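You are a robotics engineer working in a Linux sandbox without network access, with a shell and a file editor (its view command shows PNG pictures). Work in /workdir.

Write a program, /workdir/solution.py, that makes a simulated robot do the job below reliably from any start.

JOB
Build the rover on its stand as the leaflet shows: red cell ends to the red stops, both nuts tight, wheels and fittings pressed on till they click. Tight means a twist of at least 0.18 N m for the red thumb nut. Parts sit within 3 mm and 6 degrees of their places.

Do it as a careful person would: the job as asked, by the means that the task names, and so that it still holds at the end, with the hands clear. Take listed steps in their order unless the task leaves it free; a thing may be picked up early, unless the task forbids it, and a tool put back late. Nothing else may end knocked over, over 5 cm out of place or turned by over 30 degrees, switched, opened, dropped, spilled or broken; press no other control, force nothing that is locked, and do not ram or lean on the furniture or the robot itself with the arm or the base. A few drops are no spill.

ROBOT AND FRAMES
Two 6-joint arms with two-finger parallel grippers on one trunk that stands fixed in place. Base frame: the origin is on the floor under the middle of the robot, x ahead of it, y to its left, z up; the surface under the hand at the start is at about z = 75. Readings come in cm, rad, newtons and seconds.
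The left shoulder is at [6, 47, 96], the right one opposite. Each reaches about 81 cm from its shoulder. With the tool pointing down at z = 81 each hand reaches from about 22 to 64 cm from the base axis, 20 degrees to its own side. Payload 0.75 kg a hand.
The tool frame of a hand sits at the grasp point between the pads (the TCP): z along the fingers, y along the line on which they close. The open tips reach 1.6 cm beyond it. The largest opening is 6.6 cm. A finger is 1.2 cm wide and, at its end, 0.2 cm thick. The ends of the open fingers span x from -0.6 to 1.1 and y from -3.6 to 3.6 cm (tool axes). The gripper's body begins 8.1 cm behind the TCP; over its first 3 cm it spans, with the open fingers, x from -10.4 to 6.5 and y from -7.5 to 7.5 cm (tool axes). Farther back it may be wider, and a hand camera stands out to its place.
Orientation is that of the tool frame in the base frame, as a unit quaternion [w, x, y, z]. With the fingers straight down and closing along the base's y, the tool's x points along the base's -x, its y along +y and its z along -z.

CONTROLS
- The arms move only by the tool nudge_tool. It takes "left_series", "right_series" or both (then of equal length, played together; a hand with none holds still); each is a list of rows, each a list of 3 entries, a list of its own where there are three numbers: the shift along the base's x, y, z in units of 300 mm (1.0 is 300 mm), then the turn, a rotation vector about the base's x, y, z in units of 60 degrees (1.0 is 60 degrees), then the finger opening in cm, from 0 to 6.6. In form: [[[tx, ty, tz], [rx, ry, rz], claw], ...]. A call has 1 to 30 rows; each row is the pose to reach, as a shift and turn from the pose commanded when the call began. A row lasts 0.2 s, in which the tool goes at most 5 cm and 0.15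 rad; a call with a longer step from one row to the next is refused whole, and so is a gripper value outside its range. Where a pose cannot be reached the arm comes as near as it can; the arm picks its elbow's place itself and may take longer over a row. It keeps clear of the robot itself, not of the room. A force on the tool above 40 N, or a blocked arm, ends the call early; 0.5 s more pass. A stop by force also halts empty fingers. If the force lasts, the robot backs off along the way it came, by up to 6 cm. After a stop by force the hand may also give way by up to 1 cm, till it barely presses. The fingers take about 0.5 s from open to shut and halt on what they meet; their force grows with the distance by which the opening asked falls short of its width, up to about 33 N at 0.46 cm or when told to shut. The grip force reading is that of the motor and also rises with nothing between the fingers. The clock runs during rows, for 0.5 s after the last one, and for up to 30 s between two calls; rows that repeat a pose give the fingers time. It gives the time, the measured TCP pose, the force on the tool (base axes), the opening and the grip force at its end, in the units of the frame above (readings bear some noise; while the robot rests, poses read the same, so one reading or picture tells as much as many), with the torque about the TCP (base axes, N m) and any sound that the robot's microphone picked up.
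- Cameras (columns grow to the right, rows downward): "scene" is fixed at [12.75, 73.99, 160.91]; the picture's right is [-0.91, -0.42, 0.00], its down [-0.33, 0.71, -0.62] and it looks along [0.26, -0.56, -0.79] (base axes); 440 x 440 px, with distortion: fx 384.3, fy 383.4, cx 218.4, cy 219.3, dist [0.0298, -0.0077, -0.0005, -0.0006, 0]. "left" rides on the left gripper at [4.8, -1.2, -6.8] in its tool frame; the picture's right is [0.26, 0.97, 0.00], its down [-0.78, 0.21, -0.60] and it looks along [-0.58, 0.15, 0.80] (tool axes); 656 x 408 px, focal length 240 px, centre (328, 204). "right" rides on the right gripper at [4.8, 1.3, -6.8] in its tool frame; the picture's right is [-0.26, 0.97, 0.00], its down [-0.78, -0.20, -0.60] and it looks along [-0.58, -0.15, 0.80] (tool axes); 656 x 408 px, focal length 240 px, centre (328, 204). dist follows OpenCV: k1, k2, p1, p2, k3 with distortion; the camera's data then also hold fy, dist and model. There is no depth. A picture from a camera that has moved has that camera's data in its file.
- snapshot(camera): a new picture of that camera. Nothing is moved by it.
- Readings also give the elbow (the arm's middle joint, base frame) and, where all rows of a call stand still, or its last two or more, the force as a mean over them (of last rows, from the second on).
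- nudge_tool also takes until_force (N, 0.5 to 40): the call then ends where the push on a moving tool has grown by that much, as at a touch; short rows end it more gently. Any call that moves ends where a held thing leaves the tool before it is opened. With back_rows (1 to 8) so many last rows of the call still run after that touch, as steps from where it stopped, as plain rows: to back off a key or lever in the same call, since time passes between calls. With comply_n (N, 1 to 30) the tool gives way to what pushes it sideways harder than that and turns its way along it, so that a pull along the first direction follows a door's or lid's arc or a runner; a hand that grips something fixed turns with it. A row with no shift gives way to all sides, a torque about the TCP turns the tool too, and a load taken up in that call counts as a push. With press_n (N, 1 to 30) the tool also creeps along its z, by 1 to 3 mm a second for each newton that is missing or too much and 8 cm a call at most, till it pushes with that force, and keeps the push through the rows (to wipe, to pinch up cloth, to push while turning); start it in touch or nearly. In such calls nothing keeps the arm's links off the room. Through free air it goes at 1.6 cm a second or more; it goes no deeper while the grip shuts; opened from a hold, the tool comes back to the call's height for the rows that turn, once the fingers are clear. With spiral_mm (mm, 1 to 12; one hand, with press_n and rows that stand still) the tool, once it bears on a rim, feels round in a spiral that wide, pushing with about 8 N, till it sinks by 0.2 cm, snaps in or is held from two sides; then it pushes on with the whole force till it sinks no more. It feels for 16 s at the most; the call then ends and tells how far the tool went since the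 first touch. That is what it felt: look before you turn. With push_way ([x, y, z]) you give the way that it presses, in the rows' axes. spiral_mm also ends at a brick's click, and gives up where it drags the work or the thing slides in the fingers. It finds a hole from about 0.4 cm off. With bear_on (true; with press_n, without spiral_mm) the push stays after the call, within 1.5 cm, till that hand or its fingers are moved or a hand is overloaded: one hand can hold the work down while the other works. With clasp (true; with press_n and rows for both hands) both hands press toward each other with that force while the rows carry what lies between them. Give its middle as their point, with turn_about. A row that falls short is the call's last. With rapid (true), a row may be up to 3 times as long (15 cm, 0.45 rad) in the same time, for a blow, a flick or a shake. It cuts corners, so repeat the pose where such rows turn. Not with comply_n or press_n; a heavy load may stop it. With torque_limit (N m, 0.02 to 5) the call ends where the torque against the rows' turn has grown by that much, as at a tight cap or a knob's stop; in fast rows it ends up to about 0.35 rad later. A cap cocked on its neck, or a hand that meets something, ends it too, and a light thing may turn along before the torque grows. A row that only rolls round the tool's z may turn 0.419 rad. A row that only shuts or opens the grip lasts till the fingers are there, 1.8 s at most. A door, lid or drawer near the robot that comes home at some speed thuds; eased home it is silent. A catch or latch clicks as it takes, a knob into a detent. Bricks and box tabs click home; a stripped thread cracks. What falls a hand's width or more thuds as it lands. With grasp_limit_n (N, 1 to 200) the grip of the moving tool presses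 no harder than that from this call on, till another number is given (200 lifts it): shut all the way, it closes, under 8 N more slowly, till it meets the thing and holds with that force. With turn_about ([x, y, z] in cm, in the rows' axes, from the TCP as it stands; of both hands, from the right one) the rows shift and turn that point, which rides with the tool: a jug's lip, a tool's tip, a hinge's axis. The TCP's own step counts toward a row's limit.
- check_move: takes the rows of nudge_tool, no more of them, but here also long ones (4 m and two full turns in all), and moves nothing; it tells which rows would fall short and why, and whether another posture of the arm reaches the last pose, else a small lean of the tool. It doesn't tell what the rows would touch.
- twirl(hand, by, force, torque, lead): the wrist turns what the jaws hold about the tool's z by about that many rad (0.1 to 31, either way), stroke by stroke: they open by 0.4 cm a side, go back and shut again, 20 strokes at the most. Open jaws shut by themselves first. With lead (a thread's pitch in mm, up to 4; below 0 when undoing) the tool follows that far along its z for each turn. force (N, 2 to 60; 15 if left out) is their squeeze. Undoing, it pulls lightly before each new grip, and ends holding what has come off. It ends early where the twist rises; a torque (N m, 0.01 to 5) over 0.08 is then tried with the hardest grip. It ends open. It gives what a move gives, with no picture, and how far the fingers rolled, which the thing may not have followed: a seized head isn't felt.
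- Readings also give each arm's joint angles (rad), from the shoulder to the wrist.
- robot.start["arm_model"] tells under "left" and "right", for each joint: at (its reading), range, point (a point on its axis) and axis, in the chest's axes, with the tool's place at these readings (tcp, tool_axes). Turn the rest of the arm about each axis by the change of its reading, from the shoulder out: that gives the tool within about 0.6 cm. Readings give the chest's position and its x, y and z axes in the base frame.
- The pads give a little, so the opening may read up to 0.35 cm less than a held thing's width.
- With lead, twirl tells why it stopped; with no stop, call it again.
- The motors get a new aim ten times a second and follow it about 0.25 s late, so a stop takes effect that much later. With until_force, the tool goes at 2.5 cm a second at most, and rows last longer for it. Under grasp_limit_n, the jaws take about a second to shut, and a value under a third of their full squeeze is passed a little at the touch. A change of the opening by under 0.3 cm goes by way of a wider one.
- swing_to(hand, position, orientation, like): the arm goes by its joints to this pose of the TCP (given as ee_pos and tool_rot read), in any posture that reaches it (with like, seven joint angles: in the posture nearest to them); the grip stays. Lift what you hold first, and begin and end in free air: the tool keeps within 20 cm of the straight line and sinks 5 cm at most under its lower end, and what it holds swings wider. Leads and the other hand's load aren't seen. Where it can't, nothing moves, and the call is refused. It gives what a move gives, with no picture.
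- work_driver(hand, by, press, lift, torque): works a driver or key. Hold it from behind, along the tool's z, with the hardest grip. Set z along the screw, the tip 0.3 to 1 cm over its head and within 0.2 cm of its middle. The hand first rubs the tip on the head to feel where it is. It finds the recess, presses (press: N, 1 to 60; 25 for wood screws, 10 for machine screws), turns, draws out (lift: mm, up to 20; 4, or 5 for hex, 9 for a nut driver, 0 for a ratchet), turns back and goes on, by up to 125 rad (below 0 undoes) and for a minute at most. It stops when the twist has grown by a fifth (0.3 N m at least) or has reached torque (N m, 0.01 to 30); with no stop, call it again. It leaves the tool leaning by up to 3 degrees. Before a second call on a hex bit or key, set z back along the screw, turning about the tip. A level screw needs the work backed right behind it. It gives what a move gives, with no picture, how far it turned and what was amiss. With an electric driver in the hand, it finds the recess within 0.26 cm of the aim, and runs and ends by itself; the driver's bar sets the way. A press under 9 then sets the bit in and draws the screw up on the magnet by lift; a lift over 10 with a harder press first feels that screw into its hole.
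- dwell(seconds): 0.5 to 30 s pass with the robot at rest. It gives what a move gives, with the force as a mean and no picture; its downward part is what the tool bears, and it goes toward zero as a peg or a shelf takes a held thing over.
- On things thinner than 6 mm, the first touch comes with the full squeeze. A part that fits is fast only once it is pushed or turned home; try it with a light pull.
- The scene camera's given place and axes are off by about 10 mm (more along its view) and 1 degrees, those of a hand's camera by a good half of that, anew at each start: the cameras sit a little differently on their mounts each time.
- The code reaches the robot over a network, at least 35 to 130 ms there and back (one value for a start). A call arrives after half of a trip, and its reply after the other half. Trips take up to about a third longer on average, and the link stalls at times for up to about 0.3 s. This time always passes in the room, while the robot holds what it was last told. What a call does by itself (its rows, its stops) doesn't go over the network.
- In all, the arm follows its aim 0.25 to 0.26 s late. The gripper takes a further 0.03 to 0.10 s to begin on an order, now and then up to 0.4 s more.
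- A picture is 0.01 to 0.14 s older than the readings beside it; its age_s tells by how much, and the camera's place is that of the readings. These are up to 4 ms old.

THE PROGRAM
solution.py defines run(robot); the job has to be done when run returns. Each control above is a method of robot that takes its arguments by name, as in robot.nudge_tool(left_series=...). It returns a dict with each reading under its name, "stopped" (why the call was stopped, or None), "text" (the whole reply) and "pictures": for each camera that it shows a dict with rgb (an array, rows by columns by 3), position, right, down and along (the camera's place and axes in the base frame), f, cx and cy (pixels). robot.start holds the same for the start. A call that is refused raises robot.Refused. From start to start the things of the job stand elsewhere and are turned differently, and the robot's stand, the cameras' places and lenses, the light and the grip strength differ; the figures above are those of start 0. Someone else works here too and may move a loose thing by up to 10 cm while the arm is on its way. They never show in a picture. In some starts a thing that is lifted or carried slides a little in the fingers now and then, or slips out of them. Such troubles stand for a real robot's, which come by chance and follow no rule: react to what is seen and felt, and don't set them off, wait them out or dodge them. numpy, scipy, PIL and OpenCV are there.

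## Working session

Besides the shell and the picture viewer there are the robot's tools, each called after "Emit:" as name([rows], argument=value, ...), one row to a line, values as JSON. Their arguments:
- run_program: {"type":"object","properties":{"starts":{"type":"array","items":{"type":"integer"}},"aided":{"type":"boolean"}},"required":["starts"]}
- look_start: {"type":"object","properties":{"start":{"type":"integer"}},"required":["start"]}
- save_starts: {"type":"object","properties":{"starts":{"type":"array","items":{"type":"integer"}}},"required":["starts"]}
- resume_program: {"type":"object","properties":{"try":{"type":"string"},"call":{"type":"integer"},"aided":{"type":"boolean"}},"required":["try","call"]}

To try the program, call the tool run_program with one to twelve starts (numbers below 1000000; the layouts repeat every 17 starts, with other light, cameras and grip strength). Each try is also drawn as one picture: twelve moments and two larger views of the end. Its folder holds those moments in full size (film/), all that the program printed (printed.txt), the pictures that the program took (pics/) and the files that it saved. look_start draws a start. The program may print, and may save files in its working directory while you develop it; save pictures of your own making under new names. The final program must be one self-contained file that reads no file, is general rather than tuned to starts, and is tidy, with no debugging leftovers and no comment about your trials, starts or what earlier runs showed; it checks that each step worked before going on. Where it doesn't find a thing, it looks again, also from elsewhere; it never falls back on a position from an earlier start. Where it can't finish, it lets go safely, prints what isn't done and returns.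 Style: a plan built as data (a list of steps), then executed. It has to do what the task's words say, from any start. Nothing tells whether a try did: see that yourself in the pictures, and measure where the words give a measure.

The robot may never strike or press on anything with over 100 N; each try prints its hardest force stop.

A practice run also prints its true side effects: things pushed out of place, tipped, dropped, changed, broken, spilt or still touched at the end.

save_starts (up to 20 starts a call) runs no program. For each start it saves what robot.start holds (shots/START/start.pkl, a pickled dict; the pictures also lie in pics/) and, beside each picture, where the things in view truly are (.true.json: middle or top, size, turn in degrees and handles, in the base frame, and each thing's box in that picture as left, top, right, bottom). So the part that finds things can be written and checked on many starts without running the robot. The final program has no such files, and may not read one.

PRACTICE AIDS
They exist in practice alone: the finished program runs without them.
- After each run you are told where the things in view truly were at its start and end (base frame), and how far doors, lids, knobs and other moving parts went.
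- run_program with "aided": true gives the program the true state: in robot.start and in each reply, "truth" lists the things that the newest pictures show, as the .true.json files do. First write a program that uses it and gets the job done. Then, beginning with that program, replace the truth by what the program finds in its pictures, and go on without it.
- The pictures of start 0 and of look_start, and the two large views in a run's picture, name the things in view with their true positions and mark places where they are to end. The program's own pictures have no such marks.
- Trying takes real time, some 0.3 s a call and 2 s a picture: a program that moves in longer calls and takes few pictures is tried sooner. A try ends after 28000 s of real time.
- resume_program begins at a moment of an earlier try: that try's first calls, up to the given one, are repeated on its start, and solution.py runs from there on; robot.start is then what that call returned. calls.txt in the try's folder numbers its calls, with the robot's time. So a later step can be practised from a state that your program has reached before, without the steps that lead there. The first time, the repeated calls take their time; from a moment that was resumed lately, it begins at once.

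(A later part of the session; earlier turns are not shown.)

View /workdir/v.png

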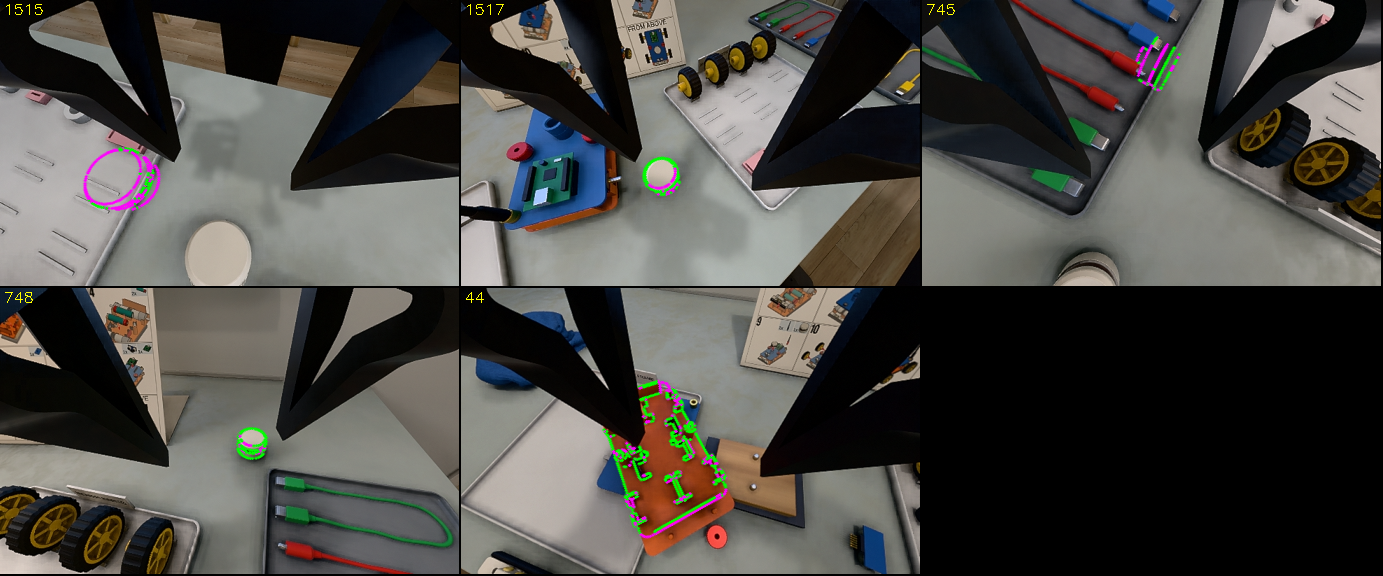

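```bash
cd /workdir; wc -l src/*.py dev/*.py; cat src/e_world.py
```

```text
   256 src/a_geometry.py
   145 src/b_parts.py
   325 src/c_vision.py
    83 src/d_robot.py
   400 src/e_world.py
    45 src/e_zchart.py
   138 src/f_arm.py
   155 src/g_planner.py
   436 src/h_skills.py
   437 src/i_plan.py
    49 src/j_run.py
    37 dev/armerr.py
    54 dev/base0.py
     7 dev/build.py
    18 dev/ch.py
    14 dev/cmds.py
    10 dev/crop.py
     6 dev/dry.py
    31 dev/feas.py
    19 dev/feas2.py
    44 dev/fing.py
    13 dev/geo.py
    80 dev/hooks.py
    11 dev/lay.py
    42 dev/m2.py
    19 dev/m3.py
    15 dev/m4.py
    20 dev/m5.py
    32 dev/m_chassis.py
    61 dev/m_parts.py
    28 dev/m_small.py
    14 dev/mont.py
    25 dev/movetest.py
    14 dev/oracle_q.py
    25 dev/play.py
    22 dev/qbench.py
     8 dev/raw.py
    10 dev/redo.py
    24 dev/reh.py
     8 dev/rp.py
    16 dev/rstub.py
    22 dev/show.py
    64 dev/sim.py
    56 dev/stub.py
     5 dev/sub.py
    37 dev/survey_test.py
    13 dev/sv.py
    20 dev/t1.py
    24 dev/t2.py
    21 dev/t3.py
    19 dev/t4.py
    20 dev/t5.py
    13 dev/t6.py
    83 dev/tools.py
    11 dev/zoom.py
  3604 total


# ---------------------------------------------------------------- what is known, and how well

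def lever(offset):
    """Turns a step about one point into the same step about the point that lies offset from it."""
    x, y, z = offset
    out = np.eye(6)
    out[:3, 3:] = [[0, z, -y], [-z, 0, x], [y, -x, 0]]
    return out


def both(axes):
    return np.kron(np.eye(2), axes[:3, :3])


class Filter:
    """A Kalman filter over the errors of all frames: the arms, their cameras and the things."""

    def __init__(self):
        self.covariance, self.frames = np.zeros((0, 0)), []

    def enrol(self, frame, covariance):
        old = len(self.covariance)
        self.covariance = np.pad(self.covariance, (0, len(covariance)))
        self.covariance[old:, old:] = covariance
        self.frames.append(frame)
        return slice(old, len(self.covariance))

    def rewrite(self, slot, slopes, noise):
        """Makes the errors in a slot a linear function of the present errors, plus noise."""
        rows = slopes @ self.covariance
        own = rows @ slopes.T + noise
        self.covariance[slot], self.covariance[:, slot] = rows, rows.T
        self.covariance[slot, slot] = own

    def correct(self, slopes, information, pull):
        shared = self.covariance @ slopes.T
        gain = shared @ np.linalg.inv(np.eye(len(slopes)) + information @ slopes @ shared)
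        self.covariance -= gain @ information @ shared.T
        self.covariance = (self.covariance + self.covariance.T) / 2
        change = gain @ pull
        for frame in self.frames:
            frame.adjust(change[frame.slot])


class Frame:
    """An estimated pose that rides on a parent frame, or stands in the room if it has none."""

    def __init__(self, estimator, parent, local, covariance):
        self.filter, self.parent, self.local = estimator, parent, local
        self.slot = estimator.enrol(self, covariance)

    @property
    def pose(self):
        return self.local if self.parent is None else self.parent.pose @ self.local

    def adjust(self, change):
        self.local = moved(self.local, change)

    def slopes(self, about):
        """The frame's step about a point, for unit errors in the filter."""
        if self.parent is None:
            out, axes = np.zeros((6, len(self.filter.covariance))), np.eye(4)
        else:
            out, axes = self.parent.slopes(about), self.parent.pose
        out[:, self.slot] += lever(about - self.pose[:3, 3]) @ both(axes)
        return out

    def doubt(self, other, about=None):
        """Slopes and covariance of this frame's step as seen from another."""
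        about = self.pose[:3, 3] if about is None else about
        slopes = self.slopes(about) - (0 if other is None else other.slopes(about))
        return slopes, slopes @ self.filter.covariance @ slopes.T

    def attach(self, parent, noise):
        """Lets the frame ride on another from now on; the noise is in base axes."""
        outer = np.eye(4) if parent is None else parent.pose
        axes = both(outer).T
        self.filter.rewrite(self.slot, axes @ self.doubt(parent)[0], axes @ noise @ axes.T)
        self.parent, self.local = parent, inv(outer) @ self.pose

    def loosen(self, noise):
        """Lets the frame have moved by some amount, given in base axes."""
        axes = np.eye(6) if self.parent is None else both(self.parent.pose).T
        self.filter.covariance[self.slot, self.slot] += axes @ noise @ axes.T

    def reset(self, parent, local, covariance):
        self.parent, self.local = parent, local
        self.filter.rewrite(self.slot, np.zeros((6, len(self.filter.covariance))), covariance)

    def measure(self, other, found, guess, covariance, floor):
        """Takes in a fit, made from a guess with that covariance, whose own error is at least floor."""
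        pull = found.information @ step_between(self.pose, found.pose) + np.linalg.solve(covariance, step_between(guess, found.pose))
        damping = np.linalg.inv(np.eye(6) + found.information @ floor)
        self.filter.correct(self.doubt(other)[0], damping @ found.information, damping @ pull)

    def confine(self, where, covariance):
        """Takes in that the frame's parent holds it near some pose."""
        self.measure(self.parent, Fit(where, information=np.linalg.inv(covariance)), where, covariance, 0 * covariance)


class ToolFrame(Frame):
    """The true pose of a tool: its reading, corrected for the joints' offsets and a small local error."""

    OFFSETS, WOBBLE = np.eye(6) * (1.7 * DEG) ** 2, spread(0.08, 0.25)

    def __init__(self, estimator, linkage):
        self.filter, self.linkage, self.parent = estimator, linkage, None
        self.offsets, self.wobble, self.joints, self.read, self.local = np.zeros(6), np.zeros(6), None, None, None
        self.slot = estimator.enrol(self, np.kron(np.diag([1, 0]), self.OFFSETS) + np.kron(np.diag([0, 1]), self.WOBBLE))

    def take(self, joints, place):
        if self.joints is not None:
            travel = np.abs(joints - self.joints).max()
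            kept = np.exp(-travel / 0.5 - 0.02 * (travel > 0.0025))
            slopes = np.zeros((6, len(self.filter.covariance)))
            slot = slice(self.slot.start + 6, self.slot.stop)
            slopes[:, slot] = kept * np.eye(6)
            self.filter.rewrite(slot, slopes, (1 - kept ** 2) * self.WOBBLE)
            self.wobble = kept * self.wobble
        self.read = pose(place, self.linkage.tool(joints)[:3, :3])
        exact = self.linkage.joints(self.read)
        self.joints = exact if np.abs(exact - joints).max() < 0.01 else joints
        self.adjust(np.zeros(12))

    def adjust(self, change):
        self.offsets, self.wobble = self.offsets + change[:6], self.wobble + change[6:]
        if self.joints is not None:
            bent = self.linkage.tool(self.joints + self.offsets) @ inv(self.linkage.tool(self.joints))
            self.local = moved(bent @ self.read, self.wobble)

    def joints_for(self, tools):
        """The joint readings at which the tool truly has some poses."""
        tools = np.array(tools)
        tools[..., :3, 3] -= self.wobble[:3]
        tools[..., :3, :3] = turn(-self.wobble[3:]) @ tools[..., :3, :3]
        return self.linkage.joints(tools) - self.offsets

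    def pose_at(self, joints):
        return moved(self.linkage.tool(joints + self.offsets), self.wobble)

    def slopes(self, about):
        out = np.zeros((6, len(self.filter.covariance)))
        out[:, self.slot] = lever(about - self.local[:3, 3]) @ np.c_[self.linkage.jacobian(self.joints + self.offsets), np.eye(6)]
        return out


class Thing(Frame):
    def __init__(self, estimator, kind):
        super().__init__(estimator, None, np.eye(4), np.eye(6))
        self.kind, self.credit, self.seen_in = kind, 0.0, None
        self.taken_from, self.lost, self.fitted = None, False, False

    @property
    def middle(self):
        return carry(self.pose, self.kind.middle)

    def solids(self):
        return placed(self.kind.solids, self.pose)

    def spin(self, toward):
        """Turns the frame as near to some pose as the thing's symmetry allows."""
        own = inv(self.pose) @ toward
        angle = np.arctan2(own[1, 0] - own[0, 1], own[0, 0] + own[1, 1])
        self.local = self.local @ rot_z(angle if self.kind.round else PI * round(angle / PI))

    def might_be(self, where, seen_from):
        offset = carry(where, self.kind.middle) - self.middle
        covariance = self.doubt(seen_from, self.middle)[1][:3, :3] + 0.4 ** 2 * np.eye(3)
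        axes = [2] if self.kind.round else [0, 1, 2]
        alike = (np.abs if self.kind is STAND else np.array)((where[:3, axes] * self.pose[:3, axes]).sum(0))
        return offset @ np.linalg.solve(covariance, offset) < 16 and alike.min() > 0.9


class Candidate:
    """A fit of some kind of thing in one view."""

    def __init__(self, quality, found, guess, covariance, camera):
        self.quality, self.found, self.guess, self.covariance, self.camera = quality, found, guess, covariance, camera

    def seen_from(self, camera):
        """Fit, guess and covariance for a newer estimate of the camera's pose."""
        since = camera @ inv(self.camera)
        axes, old = both(since), self.found
        found = Fit(since @ old.pose, old.score, old.count, axes @ old.information @ axes.T)
        return found, since @ self.guess, axes @ self.covariance @ axes.T


def camera_of(picture):
    axes = np.array([picture[name] for name in ("right", "down", "along")]).T
    return pose(picture["position"], Rotation.from_matrix(axes).as_matrix())


class Eye:
    """A hand's tool frame and the camera that rides on it."""

    MOUNT = spread([0.35, 0.3, 0.6], 0.45)

    def __init__(self, estimator, side, reply):
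        self.side, self.linkage = side, Linkage(side)
        self.tool = ToolFrame(estimator, self.linkage)
        self.take(reply)
        self.mount = inv(self.tool.read) @ camera_of(reply["pictures"][side])
        self.lens = Frame(estimator, self.tool, self.mount, self.MOUNT)
        self.greys, self.calibrations = [], 0

    def take(self, reply):
        self.tool.take(np.delete(reply[self.side + "_joint angles"], 2), reply[self.side + "_ee_pos"])
        self.gap = reply[self.side + "_finger_gap"]

    def aim(self, view):
        """Gives a view the newest estimate of where it was taken from."""
        view.camera = self.lens.pose
        view.blockers = placed(fingers(self.gap) + knuckles(self.gap), self.tool.pose)

    def view(self, picture):
        read = camera_of(picture) @ inv(self.mount)
        self.tool.take(self.linkage.joints(read), read[:3, 3])
        pixels = picture["rgb"][::4, ::4].reshape(-1, 3).astype(float)
        pale = pixels[(pixels.max(1) > 70) & (pixels.min(1) > 0.65 * pixels.max(1))]
        if len(pale) > 500 and len(self.greys) < 12:
            self.greys.append(np.median(pale, 0))
        view = View(picture, self.lens.pose, GREY / np.median(self.greys or [GREY], 0))
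        self.aim(view)
        view.block(view.blockers)
        return view

    def calibrate(self, view):
        """Finds the camera's place on the hand from the outline of the fingers."""
        view.camera, view.blockers = self.lens.pose, []
        tool = self.tool.pose
        covariance = 1.5 * self.tool.doubt(self.lens)[1] + spread(0.03, 0.1)
        ends = fingers(self.gap, (TIP[2], -2.2))
        guesses = [moved(tool, np.linalg.cholesky(covariance) @ offset)
                   for offset in np.random.default_rng(0).normal(size=(4, 6)) * [[0], [.7], [.7], [.7]]]
        found, guess = max(((fit([view], ends, guess, covariance, rounds=4, riders=fingers(self.gap, (-2.2, -6))), guess)
                            for guess in guesses), key=lambda pair: pair[0].score)
        if found.score > 0.62:
            self.tool.measure(self.lens, found, guess, covariance, spread([0.04, 0.03, 0.08], 0.4))
        self.aim(view)
        view.block(view.blockers)
        return found.score


def sight_errors(camera, kind, where, quality):
    """The least error of a thing's pose as found in one picture."""
    middle = carry(where, kind.middle)
    way = middle - camera[:3, 3]
    across = 0.3 * norm(way) / 240 / min(quality, 1) ** 2.5
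    floor = spread(across, 1.5 * across / kind.size / DEG)
    floor[:3, :3] += np.outer(way, way) * (across / kind.size) ** 2
    arm = lever(where[:3, 3] - middle)
    return arm @ floor @ arm.T


SURE, LIKELY = 0.76, 0.5


class World:
    """The things that were found, and how pictures bear on them."""

    def __init__(self):
        self.filter, self.things, self.hints, self.chart = Filter(), [], [], Chart()

    def of(self, kind):
        return [thing for thing in self.things if thing.kind is kind]

    def riders(self, base):
        """The parts that are fitted on a thing, or on one another upon it."""
        direct = [thing for thing in self.things if thing.parent is base]
        return direct + [rider for thing in direct for rider in self.riders(thing)]

    def in_front(self, view, middle, size, without=(), seen_in=None):
        """The solids of the things that may hide a ball; with seen_in, only of things seen in that view."""
        eye, out = view.camera[:3, 3], []
        way, distance = unit(middle - eye), norm(middle - eye)
        for thing in self.things:
            offset = thing.middle - eye
            along = offset @ way
            if thing not in without and seen_in in (None, thing.seen_in) and along - thing.kind.size < distance + size \
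                    and norm(offset - along * way) < thing.kind.size + size * max(along, 0) / distance + 0.5:
                out += thing.solids()
        return out

    def observe(self, eye, view, thing, least=0.62, slacks=((0, 0),)):
        """Measures a thing where it is believed to be, give or take the first slack (cm, degrees) that fits well.

        Tells True if it is seen, False if it isn't there, and None if it is out of sight."""
        eye.aim(view)
        kind, where = thing.kind, thing.pose
        if (thing.middle - view.camera[:3, 3]) @ view.camera[:3, 2] < 1:
            return None
        riders = self.riders(thing) if kind is not STAND else []
        load = [solid for rider in riders for solid in placed(rider.kind.solids, inv(where) @ rider.pose)]
        others = self.in_front(view, thing.middle, kind.size, [thing, *riders])
        share = filling(view, kind, where, others)[1]
        sideways = view.camera[:3, :2].T @ thing.doubt(eye.lens, thing.middle)[1][:3, :3] @ view.camera[:3, :2]
        vague = np.sqrt(np.trace(sideways)) > 0.05 * norm(thing.middle - view.camera[:3, 3])
        if share < min(0.15, 1 / kind.size) or vague and not isinstance(thing.parent, ToolFrame):
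            return None
        fits = []
        for slack in (spread(*amounts) for amounts in slacks):
            covariance = 3 * thing.doubt(eye.lens)[1] + spread(0.04, 0.4) + slack
            found = fit([view], kind.solids + load, where, covariance, others)
            quality = found.score * filling(view, kind, found.pose, others + placed(load, found.pose))[0] / kind.clarity
            fits.append((quality * (found.count >= 16) * 0.8 ** len(fits), quality, found, covariance, slack))
            if quality > max(least, 0.55) and found.count >= 16:
                break
        _, quality, found, covariance, slack = max(fits, key=lambda entry: entry[0])
        self.last = found, quality, share
        if found.count < 16 or quality < least:
            return False if share > 0.5 else None
        thing.loosen(slack)
        thing.measure(eye.lens, found, where, covariance, sight_errors(view.camera, kind, where, quality * share ** 0.3))
        thing.credit, thing.seen_in = thing.credit + quality * share, view
        return True

    def check_ends(self, eye, view, thing):
        """Turns a thing end for end if the picture suits that better."""
        eye.aim(view)
        kind, covariance = thing.kind, spread(0.25, 3)
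        others, found = self.in_front(view, thing.middle, kind.size, [thing]), []
        for guess in [thing.pose] + kind.twins(thing.pose):
            result = fit([view], kind.solids, guess, covariance, others)
            quality = result.score * filling(view, kind, result.pose, others)[0] / kind.clarity
            found.append(Candidate(quality, result, guess, covariance, view.camera))
        if found[-1].quality > found[0].quality + 0.04:
            self.adopt(eye, view, thing, found[-1], True)

    def candidates(self, eye, view, kind, rests, wanted, without=None):
        """Fits of a kind of thing that lies somewhere in view, the likeliest first."""
        eye.aim(view)
        out, camera = [], view.camera[:3, 3]
        taken = view.cover([s for thing in self.things if thing.seen_in is view for s in thing.solids()])
        for rest in rests:
            guesses = scan(view, kind, rest, wanted, taken, 2 + kind.count)
            for guess in guesses + [other for guess in guesses[:kind.count + 1] for other in kind.twins(guess)]:
                middle = carry(guess, kind.middle)
                others = self.in_front(view, middle, kind.size, [without], view)
                if filling(view, kind, guess, others)[1] < 0.4:
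                    continue
                own = eye.lens.doubt(None, middle)[1]
                way = (middle - camera) / (camera[2] - middle[2]) * np.sqrt(own[2, 2] + 0.3)
                covariance = spread(0.3 + 0.03 * kind.size, (2.5, 2.5, 7))
                covariance[:3, :3] += np.outer(way, way)
                covariance[3:5, 3:5] += own[3:5, 3:5]
                arm = lever(guess[:3, 3] - middle)
                covariance = arm @ covariance @ arm.T
                for depth in (0, -1.2, 1.2) if norm(way) * kind.size > 8 else (0,):
                    start = pose(depth * way) @ guess
                    found = fit([view], kind.solids, start, covariance, others, rounds=4, tries=2500)
                    fill, share = filling(view, kind, found.pose, others)
                    if found.count >= 20 and share > (0.5 if kind.size > 8 else 0.65):
                        quality = found.score * fill / kind.clarity * min(1, 0.5 + 0.7 * share)
                        out.append((quality + 0.08 * (rest == 0), Candidate(quality, found, start, covariance, view.camera)))
        return [candidate for _, candidate in sorted(out, key=lambda entry: -entry[0])]

    def overlapping(self, kind, where):
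        """The known things that fill some of the room which such a thing would take."""
        apart = [norm(thing.middle - carry(where, kind.middle)) for thing in self.things]
        return [thing for thing, distance in zip(self.things, apart) if distance < 1.7 or distance < thing.kind.size + kind.size
                and (thing.kind.hull.distance(carry(inv(thing.pose) @ where, kind.coarse)) < 0.3).mean() > 0.3]

    def adopt(self, eye, view, thing, candidate, afresh):
        """Measures a thing by a candidate; afresh forgets all but that it lies on the table or on a tray."""
        eye.aim(view)
        found, guess, covariance = candidate.seen_from(view.camera)
        kind = thing.kind
        if afresh:
            height, lean = kind.flatness
            rest = max(kind.rests, key=lambda rest: rest[2, :3] @ guess[2, :3])
            level = pose(carry(found.pose, kind.middle), turn_onto(found.pose[:3, :3] @ rest[2, :3], UP) @ found.pose[:3, :3])
            level[2, 3] = TABLE + kind.raised + carry(rest, kind.middle)[2]
            thing.reset(None, level @ pose(-kind.middle), spread((20, 20, height), (lean, lean, 40)))
            thing.credit = 0
        elif kind.round or kind is STAND:
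            thing.spin(found.pose)
        floor = sight_errors(view.camera, kind, found.pose, 0.85 * candidate.quality)
        thing.measure(eye.lens, found, guess, covariance, floor)
        thing.credit, thing.seen_in = thing.credit + candidate.quality, view

    def discover(self, eye, view, kind, rests, least):
        """Takes in the things of a kind that a view shows and that weren't yet seen in it; least is the bar for missing ones."""
        for candidate in self.candidates(eye, view, kind, rests, lambda cells: cells[:, 0] > 0):
            eye.aim(view)
            where = candidate.seen_from(view.camera)[0].pose
            rivals = self.overlapping(kind, where)
            if any(rival.seen_in is view for rival in rivals):
                continue
            if candidate.quality < (least if len(self.of(kind)) < kind.count else SURE):
                if candidate.quality > 0.4:
                    self.hints.append((candidate.quality, kind, where))
                continue
            same = [thing for thing in self.of(kind) if thing.seen_in is not view and thing.might_be(where, eye.lens)]
            if len(same) == 1:
                self.adopt(eye, view, same[0], candidate, False)
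            elif not same and all(rival.credit < candidate.quality * (3 if rival.kind is kind else 1) for rival in rivals):
                self.things = [thing for thing in self.things if thing not in rivals] + [Thing(self.filter, kind)]
                self.adopt(eye, view, self.things[-1], candidate, True)
```

```bash
cd /workdir; cat src/h_skills.py
```

```text
# ---------------------------------------------------------------- looking, taking and setting down

SMALL = NUT, SENSOR, BOARD, BUMPER, LIDAR
PARKED = {"left": pose((30, 52, 104)) @ DOWN, "right": pose((30, -48, 104)) @ DOWN}

# Places (x, y), headings and leans from which each hand looks the table over.
SURVEY = {"left": ((41, 46, 0, -8), (33, 62, 0, -8), (31, 30, -10, -8), (45, 27, -15, 0), (33, 10, -20, -8)),
          "right": ((44, -4, 25, -5), (42, -16, 10, -8), (31, -14, 10, -8), (53, -22, 10, 12))}


class Workshop:
    """Both arms and the world: finds things, takes them and carries them."""

    def __init__(self, robot):
        self.robot, self.world = robot, World()
        self.arms = {side: Arm(robot, self.world.filter, side) for side in ("left", "right")}
        self.slots, self.last_grip = [], None
        self.outlooks = collections.deque([(27, 10, 0), (24, 25, 50), (24, 25, -50), (34, 15, 0), (18, 10, 0)])
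        self.shunned = {kind: np.zeros(2 * len(GRIPS[kind])) for kind in KIT}

    def holder(self, thing):
        return next((arm for arm in self.arms.values() if arm.held is thing), None)

    def obstacles(self, near=None, without=None):
        """Points on all that isn't held; close together around some place."""
        out = [self.world.chart.easel, np.zeros((1, 3))]
        for thing in self.world.things:
            if thing is not without and not self.holder(thing):
                out.append(carry(thing.pose, thing.kind.coarse))
                if near is not None and norm(thing.middle - near) < thing.kind.size + 7:
                    fine = carry(thing.pose, thing.kind.fine)
                    out.append(fine[np.linalg.norm(fine - near, axis=1) < 7])
        return np.concatenate(out)

    def travel(self, arm, target, opening=None):
        """Takes a hand to a pose by a clear way, after getting the other one out of the way."""
        for other in self.arms.values():
            if other is not arm and other.held is None and min(norm((other.pose - end)[:2, 3]) for end in (target, arm.pose)) < 36 \
                    and norm((other.pose - PARKED[other.side])[:3, 3]) > 5:
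                other.go(plan_way(other, PARKED[other.side], self.obstacles()))
        path = plan_way(arm, target, self.obstacles())
        arm.claw = arm.claw if opening is None else opening
        arm.go(path)

    def look(self, arm, *first):
        """Takes a picture and measures some things in it; returns it with what came of each."""
        view = arm.snapshot()
        if arm.held is None and arm.gap > 6.4 and arm.calibrations < 5:
            arm.calibrations += arm.calibrate(view) > 0.62
        return view, *[self.world.observe(arm, view, thing) for thing in first]

    def view_from(self, arm, point, distance, slant=10, swing=0):
        """A reachable tool pose from which the camera has a point in its free middle field."""
        away = point - arm.linkage.shoulder
        for lean in range(slant, 70, 6):
            tool = rot_z(np.arctan2(away[1], away[0]) + swing * DEG) @ rot_y((16 - lean) * DEG) @ DOWN
            sight = tool[:3, :3] @ unit([-0.3, -0.13 * arm.linkage.sign, 1])
            tool[:3, 3] = point - distance * sight - tool[:3, :3] @ arm.lens.local[:3, 3]
            if strain(arm.tool.joints_for(tool)) < 2:
                return tool
        return None

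    def sweep(self, arm, tool, kinds, every_rest=False, least=SURE):
        """Looks from a pose: measures the known things and seeks some kinds."""
        self.travel(arm, self.within_reach(arm, tool), WIDEST)
        view = self.look(arm)[0]
        for kind in sorted(KIT, key=lambda kind: (kind.count > 1 and arm.side == "right" and not self.linked(), KIT.index(kind))):
            unseen = [thing for thing in self.world.of(kind) if not self.world.observe(arm, view, thing)]
            if kind.count > 1 and arm.side == "right" and not self.linked():
                continue
            if kind in kinds or any(exposure(view, kind, thing.pose)[2] > 0.5 for thing in unseen):
                self.world.discover(arm, view, kind, range(len(kind.rests) if every_rest else 1), least)
        arm.aim(view)
        self.world.chart.add(view)

    def linked(self):
        """Whether it is known how the two arms stand to each other."""
        left, right = self.arms.values()
        return np.trace(right.tool.doubt(left.tool, np.array([45, 0, TABLE]))[1][:2, :2]) < 1.0

    def lacking(self, credit=0.0):
        return [kind for kind in KIT if sum(thing.credit > credit for thing in self.world.of(kind)) < kind.count]

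    def survey(self):
        """Finds the whole kit."""
        for side, views in SURVEY.items():
            arm = self.arms[side]
            for stand in self.world.of(STAND)[:1] * (side == "right"):
                for distance in (30, 36, 42):
                    tool = self.view_from(arm, stand.middle, distance, 30)
                    if tool is not None and not self.linked():
                        self.sweep(arm, tool, [])
            for x, y, yaw, lean in views:
                self.sweep(arm, pose((x, y, 98)) @ rot_z(yaw * DEG) @ rot_y(-lean * DEG) @ DOWN, self.lacking(1.6))
        self.world.chart.find_easel()
        for kind in self.lacking():
            self.seek(kind)
        if not self.world.of(STAND):
            raise Trouble("the stand isn't to be found")
        for kind in KIT:
            for thing in sorted(self.world.of(kind), key=lambda thing: -thing.credit)[kind.count:]:
                self.world.things.remove(thing)

    def look_at(self, point, distance, slant=10, swing=0):
        """The nearest free arm that can look at a point, and the tool's pose for that."""
        for arm in sorted(self.arms.values(), key=lambda arm: norm(arm.linkage.shoulder - point)):
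            tool = self.view_from(arm, point, distance, slant, swing)
            if tool is not None and arm.held is None and min(*clearance(tool, WIDEST, self.obstacles()), *headroom(tool, WIDEST)) > 1.9:
                return arm, tool
        return None

    def hinted(self, kind):
        """Close views of the free places where the pictures hinted most at some kind of thing."""
        hints = [(quality, carry(where, kind.middle)) for quality, other, where in self.world.hints
                 if other is kind and not self.world.overlapping(kind, where)]
        places = []
        for _, middle in sorted(hints, key=lambda hint: -sum(quality ** 2 for quality, near in hints if norm(near - hint[1]) < 2)):
            if all(norm(middle - place) > 5 for place in places):
                places.append(middle)
        return [(place, 19 + kind.size, 25, 0) for place in places[:4]]

    def seek(self, kind):
        """Looks for missing things: where they were hinted at, then all over the table, then for the likeliest."""
        table = [(np.array([x, y, TABLE]), 28, 20, swing) for swing in (0, 40) for x in (58, 36)
                 for y in ((-30, -12, 6, 24, 42, 60, 76) if x > 40 else (76, 60, 42, 24, 6, -12, -30))]
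        for views, least in ((None, SURE), (table, SURE), (None, LIKELY)):
            for view in views or self.hinted(kind):
                found = self.look_at(*view) if kind in self.lacking() else None
                if found:
                    self.sweep(*found, [kind], True, least)

    def relocate(self, arm, view, thing, least=SURE):
        """Seeks a thing near where it was, lying in any way; tells if it was found."""
        kind, was = thing.kind, thing.middle
        for other in self.world.things:
            if other is not thing and other.seen_in is not view and norm(other.middle - was) < 22:
                self.world.observe(arm, view, other)
        found = self.world.candidates(arm, view, kind, range(len(kind.rests)),
                                      lambda cells: np.linalg.norm((cells - was)[:, :2], axis=1) < 16, thing)
        for candidate in found:
            if candidate.quality > least and not any(other.seen_in is view for other in self.world.overlapping(kind, candidate.found.pose)):
                self.world.adopt(arm, view, thing, candidate, True)
                return True
        return False

    def recover(self, thing):
        """Finds a thing that isn't where it was, looking from several places."""
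        was = thing.middle * [1, 1, 0] + TABLE * UP
        for least in [SURE] * len(self.outlooks) + [LIKELY] * 2:
            found = self.look_at(was, *self.outlooks[0])
            self.outlooks.rotate(-1)
            if found:
                self.travel(*found, WIDEST)
                arm, view = found[0], self.look(found[0])[0]
                if not thing.lost and self.world.observe(arm, view, thing, least - 0.06) or self.relocate(arm, view, thing, least):
                    thing.lost = False
                    return
        self.world.things.remove(thing)
        self.seek(thing.kind)
        raise Trouble(f"the {thing.kind.name} isn't where it was")

    def costs(self, kind, where, without, run_up=None):
        """Costs and tool poses, for each arm and grip, of holding a thing at some pose."""
        middle = carry(where, kind.middle)
        obstacles = self.obstacles(middle, without)
        obstacles = obstacles[np.linalg.norm(obstacles - middle, axis=1) < 30]
        found = [hand_poses(arm, kind, where, obstacles, run_up) for arm in self.arms.values()]
        costs, tools = np.concatenate([costs for costs, _ in found]), [tool for _, tools in found for tool in tools]
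        for k, tool in enumerate(tools):
            if tool is not None and headroom(tool, WIDEST)[1] < 2.6:
                costs[k] += self.world.chart.grazing(tool, WIDEST)
        return costs + self.shunned[kind], tools

    def bare_spots(self, thing):
        """A few places with room for a thing, away from the stand and handy for the left arm."""
        cells, room = Chart.CELLS, self.world.chart.room()
        for other in self.world.things:
            if other is not thing:
                reach = 15.5 if other.kind is STAND else min(other.kind.size, 6)
                room = np.minimum(room, np.linalg.norm((cells - other.middle)[..., :2], axis=2) - reach)
        away = np.linalg.norm((cells - self.arms["left"].linkage.shoulder)[..., :2], axis=2)
        merit = np.where((room > 0.7 * thing.kind.size + 1) & (cells[..., 0] > 28), np.minimum(room, 6) - np.abs(away - 42) / 5, -np.inf)
        spots = []
        while len(spots) < 5 and merit.max() > -2:
            spots.append(cells.reshape(-1, 3)[merit.argmax()] + 0.2 * UP)
            merit[np.linalg.norm(cells - spots[-1], axis=2) < 8] = -np.inf
        return spots

    def resting_places(self, thing):
        """Poses in which a thing could be set down; what can roll goes only between the tray's ridges."""
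        kind, obstacles, out = thing.kind, self.obstacles(without=thing), []
        rest = kind.rests[kind is ANTENNA]
        rolls = kind.round and abs(rest[2, 2]) < 0.5
        options = []
        for spot, yaw in self.slots + [(spot, 0) for spot in self.bare_spots(thing) if not rolls]:
            if rolls:
                options += [(spot, yaw - np.arctan2(rest[1, 2], rest[0, 2]) + k * PI) for k in range(2)]
            else:
                options += [(spot, k * PI / 6) for k in range(1 if kind.round else 12)]
        for spot, yaw in options:
            where = pose(spot) @ rot_z(yaw) @ pose(-carry(rest, kind.pivot) * [1, 1, 0]) @ rest
            near = obstacles[np.linalg.norm(obstacles - spot, axis=1) < kind.size + 4]
            if not len(near) or kind.hull.distance(carry(inv(where), near)).min() > 1.0:
                out.append(where)
        return out

    def route(self, thing, goal_costs, aside=False):
        """The first leg of the cheapest way to a goal: arm, grip, tool pose, and where to set the thing down, if at all."""
        kind = thing.kind
        costs, tools = self.costs(kind, thing.pose, thing)
        total, relay = costs + goal_costs + (np.inf if aside else 0), None
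        if total.min() > 6.5 and thing.parent is None:
            stand = self.world.of(STAND)[0]
            places = [where for where in self.resting_places(thing) if not aside or norm(where[:2, 3] - stand.middle[:2]) > 18]
            if places:
                table = np.array([self.costs(kind, where, thing)[0] for where in places])
                onward = (table + goal_costs).min(1)
                for _ in range(2):
                    onward = np.minimum(onward, (table + (table + onward[:, None]).min(0) + 2.5).min(1))
                sums = costs + table + onward[:, None] + 2
                if sums.min() < total.min():
                    place = sums.min(1).argmin()
                    total, relay = sums[place], places[place]
        if np.isinf(total.min()):
            thing.lost = thing.parent is None and not thing.fitted
            raise Trouble(f"no grip takes the {kind.name} to its place")
        k, count = total.argmin(), len(GRIPS[kind])
        self.last_grip = kind, k
        return list(self.arms.values())[k // count], GRIPS[kind][k % count], tools[k], relay

    def take(self, thing, arm, grip, tool):
        """Grips a thing; tells False if a closer look shows that it lies otherwise than planned for."""
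        kind, planned = thing.kind, thing.pose
        for back, opening in ((7, WIDEST), (kind.size / 3 + 1.8, max(grip.opening, min(WIDEST, grip.width + 2.5)))):
            aim = self.stand_off(arm, self.grip_pose(thing, grip, tool), back)
            if back == 7:
                self.travel(arm, aim, opening)
            else:
                arm.claw = opening
                arm.line(aim)
            view, seen = self.look(arm, thing)
            if thing.parent is not None:
                if not seen and not self.world.observe(arm, view, thing, 0.3, [(0, 0), (0.3, 3)]):
                    raise Trouble(f"the {kind.name} isn't seen")
            elif back == 7 and seen:
                self.world.check_ends(arm, view, thing)
            elif not (seen or self.relocate(arm, view, thing) or self.world.observe(arm, view, thing, 0.3)):
                self.recover(thing)
                return False
            axes = [2] if kind.round else [0, 1, 2]
            if norm(carry(planned, kind.middle) - thing.middle) > 2.5 or (planned[:3, axes] * thing.pose[:3, axes]).sum(0).min() < 0.985:
                return False
        aim = self.grip_pose(thing, grip, tool)
        arm.claw = grip.opening
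        near = aim @ shift(z=-min(back, 2.0))
        arm.line(near)
        arm.settle(near, 0.12, aim[:3, 2])
        arm.line(aim, stride=0.7)
        arm.settle(aim, 0.14)
        self.note_spot(thing)
        arm.heard = ""
        arm.jaws(0)
        if abs(arm.gap - grip.width + 0.12) > 0.45:
            arm.jaws(grip.opening)
            arm.line(aim @ shift(z=-4))
            thing.loosen(spread(0.5, 8))
            thing.lost = thing.parent is None and not thing.fitted
            raise Trouble(f"the fingers missed the {kind.name}")
        thing.attach(arm.tool, spread(0.15, 3))
        arm.held, arm.grip = thing, grip
        return True

    def stand_off(self, arm, tool, back):
        """A pose some way back along the fingers, raised till the hand's body has room."""
        obstacles = self.obstacles()
        poses = [self.within_reach(arm, shift(z=rise) @ tool @ shift(z=-back)) for rise in (0, 1, 2, 3.5, 5)]
        needed = min(1.8, clearance(tool, WIDEST, obstacles)[1])
        return next((out for out in poses if clearance(out, WIDEST, obstacles)[1] >= needed - 0.2), poses[0])

    def roofed(self, thing, where):
        """Whether some of the rover hangs over a thing at some pose."""
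        rover = [carry(other.pose, other.kind.coarse) for other in self.world.things if other.fitted and other is not thing]
        above = np.concatenate([np.zeros((1, 3))] + [points - height * UP for points in rover for height in (1, 2.5, 4)])
        above = above[above[:, 2] > carry(where, thing.kind.middle)[2]]
        return thing.kind.hull.distance(carry(inv(where), above)).min(initial=9) < 0.5

    def lift(self, arm, from_table):
        """Raises the held thing, after drawing it out from under the rover if need be."""
        thing, obstacles = arm.held, self.obstacles()
        if from_table and thing.kind in SMALL and self.roofed(thing, thing.pose):
            steps = [pose(length * rot_z(k * PI / 4)[:3, 0] + 0.3 * UP) for length in (1.5, 3, 4.5) for k in range(8)]
            steps = [step for step in steps if not self.roofed(thing, step @ thing.pose)]
            rooms = [way_room(arm, arm.tool.joints_for(between(arm.pose, step @ arm.pose, 1, 1)), obstacles, 0).min() for step in steps]
            if steps:
                arm.line(self.within_reach(arm, steps[np.minimum(rooms, 0.3).argmax()] @ arm.pose), stride=0.7)
        arm.line(self.within_reach(arm, shift(z=3.5) @ arm.pose))

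    @staticmethod
    def grip_pose(thing, grip, like):
        """The tool's pose for a grip, turned about a round thing's axis so as to be like another pose."""
        if not thing.kind.round:
            return thing.pose @ grip.tool
        return nearest_spin(thing.pose, like @ inv(grip.tool)) @ grip.tool

    @staticmethod
    def within_reach(arm, tool):
        """A pose, drawn toward the shoulder as far as the arm needs."""
        inward = unit((arm.linkage.shoulder - tool[:3, 3]) * [1, 1, 0])
        for _ in range(12):
            if arm.tool.joints_for(tool)[2] + arm.tool.offsets[2] > CRANK + 0.22:
                break
            tool = pose(0.4 * inward) @ tool
        return tool

    def note_spot(self, thing):
        """Remembers where a thing is taken from, and the slot or the bare floor that it leaves."""
        kind, where, chart = thing.kind, thing.pose, self.world.chart
        if thing.taken_from is None and kind in (MOTOR, CELL, WHEEL) and abs(where[2, 2]) < 0.2:
            self.slots.append((np.r_[carry(where, kind.pivot)[:2], TABLE + 0.45], np.arctan2(where[1, 2], where[0, 2])))
        if thing.taken_from is None and kind is CHASSIS:
            chart.bare[chart.cell(carry(where, kind.fine * 0.9))] = True
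        if thing.parent is None:
            thing.taken_from = where

    def holds(self, arm, view=None):
        """Measures the held thing anew, as it may have slid; tells if it was seen."""
        return self.world.observe(arm, view or self.look(arm)[0], arm.held, 0.2, [(0.05, 1), (0.3, 7), (0.6, 14)])

    @staticmethod
    def check_grip(arm):
        """Notes a thing that has slipped out as lost, somewhere under the hand."""
        thing = arm.held
        if thing is not None and arm.gap < 0.5 * arm.grip.width - 0.1:
            thing.attach(None, spread(0.1, 2))
            arm.held = None
            if not thing.fitted:
                thing.local[2, 3] -= thing.middle[2] - TABLE - 1
                thing.lost = True
            raise Trouble(f"the {thing.kind.name} slipped out")

    def check_hold(self, arm, *others):
        """Measures the held thing and some others; tells which of these were seen."""
        self.check_grip(arm)
        view = self.look(arm)[0]
        seen = [self.world.observe(arm, view, other, 0.45) for other in others]
        if not self.holds(arm, view):
            raise Trouble(f"the {arm.held.kind.name} isn't seen in the fingers")
        return view, *seen

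    def in_sight(self, arm, tool, thing):
        """What share of a thing the camera would show from a tool pose, past the hand and its load."""
        lens = Lens(tool @ arm.lens.local, middle=(328, 204), shape=(408, 656))
        lens.blockers = placed(fingers(arm.gap) + knuckles(arm.gap), tool)
        load = [] if arm.held is None else placed(arm.held.kind.solids, tool @ arm.held.local)
        return exposure(lens, thing.kind, thing.pose, load)[2] * np.isfinite(strain(arm.tool.joints_for(tool)))

    def peek(self, arm, over, base):
        """Measures a thing that the load would hide from a pose by looking past the load."""
        obstacles, options = self.obstacles(), []
        for aside, k in itertools.product((7, 11, 15, 19), range(8)):
            tool = pose(aside * rot_z(k * PI / 4)[:3, 0] + 3 * UP) @ over
            if way_room(arm, [arm.tool.joints_for(tool)], obstacles)[0] > 1.5:
                options.append((min(self.in_sight(arm, tool, base), 0.8) - 0.015 * aside, tool))
        seen = None
        for _, tool in sorted(options, key=lambda option: -option[0])[:3]:
            self.travel(arm, tool)
            seen = self.check_hold(arm, base)[1]
            if seen:
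                return
        if seen is False or np.trace(base.doubt(arm.tool)[1][:2, :2]) > 0.4 ** 2:
            raise Trouble(f"the {base.kind.name} isn't seen")

    def let_go(self, arm, parent=None):
        """Opens the fingers and draws the hand back."""
        arm.held.attach(parent, spread(0.1, 2))
        arm.held = None
        arm.jaws(arm.grip.opening)
        arm.line(self.stand_off(arm, arm.pose, 4.5))

    def set_down(self, arm, where):
        """Lays the held thing down; from a little higher if it can't be seen how that sits in the fingers."""
        thing, k = arm.held, GRIPS[arm.held.kind].index(arm.grip)
        tool = hand_poses(arm, thing.kind, where, self.obstacles(carry(where, thing.kind.middle)))[1][k]
        tool = self.hand_for(arm, where, arm.pose) if tool is None else tool
        self.travel(arm, self.within_reach(arm, shift(z=3) @ tool))
        self.check_grip(arm)
        sure = self.holds(arm)
        arm.line(shift(z=1.2) @ self.hand_for(arm, where, tool))
        arm.settle(shift(z=1.2) @ self.hand_for(arm, where, tool), 0.1 if thing.kind is ANTENNA else 0.25, UP)
        arm.bear(shift(z=-0.2 if sure else 0.4) @ self.hand_for(arm, where, tool))
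        self.let_go(arm)
        thing.loosen(spread(0.2, 3))
        thing.lost = not sure

    @staticmethod
    def hand_for(arm, where, like):
        """The tool's pose that gives the held thing some pose."""
        thing = arm.held
        return (nearest_spin(where, like @ thing.local) if thing.kind.round else where) @ inv(thing.local)

    def hand_over(self, giver, goal_costs):
        """Holds the antenna out between the arms till the other hand has it; returns that hand."""
        thing, sign, hand = giver.held, giver.linkage.sign, Thing(self.world.filter, HAND)
        where = pose((36, 0, 90)) @ rot_z(sign * 75 * DEG - np.arctan2(*giver.grip.tool[1::-1, 2]))
        self.travel(giver, where @ giver.grip.tool)
        self.check_hold(giver)
        hand.reset(giver.tool, np.eye(4), spread(0.01, 0.1))
        self.world.things.append(hand)
        try:
            mine = np.repeat([arm is giver for arm in self.arms.values()], len(GRIPS[thing.kind]))
            arm, grip, tool, _ = self.route(thing, np.where(mine, np.inf, goal_costs))
            if not self.take(thing, arm, grip, tool):
                raise Trouble(f"the {thing.kind.name} has shifted in the fingers")
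        finally:
            self.world.things.remove(hand)
        giver.held = None
        giver.jaws(3)
        giver.line(giver.pose @ shift(z=-9))
        return arm

    def fetch(self, thing, goal_costs, aside=False):
        """Gets a thing into a hand that suits a goal, setting it down and taking it anew where need be; or lays it aside."""
        for _ in range(9):
            if thing.lost:
                self.recover(thing)
            arm, grip, tool, relay = self.route(thing, goal_costs, aside)
            from_table = thing.parent is None
            if self.take(thing, arm, grip, tool):
                self.lift(arm, from_table)
                if relay is not None:
                    self.set_down(arm, relay)
                if relay is None or aside:
                    return arm
        raise Trouble(f"the {thing.kind.name} couldn't be taken")
```

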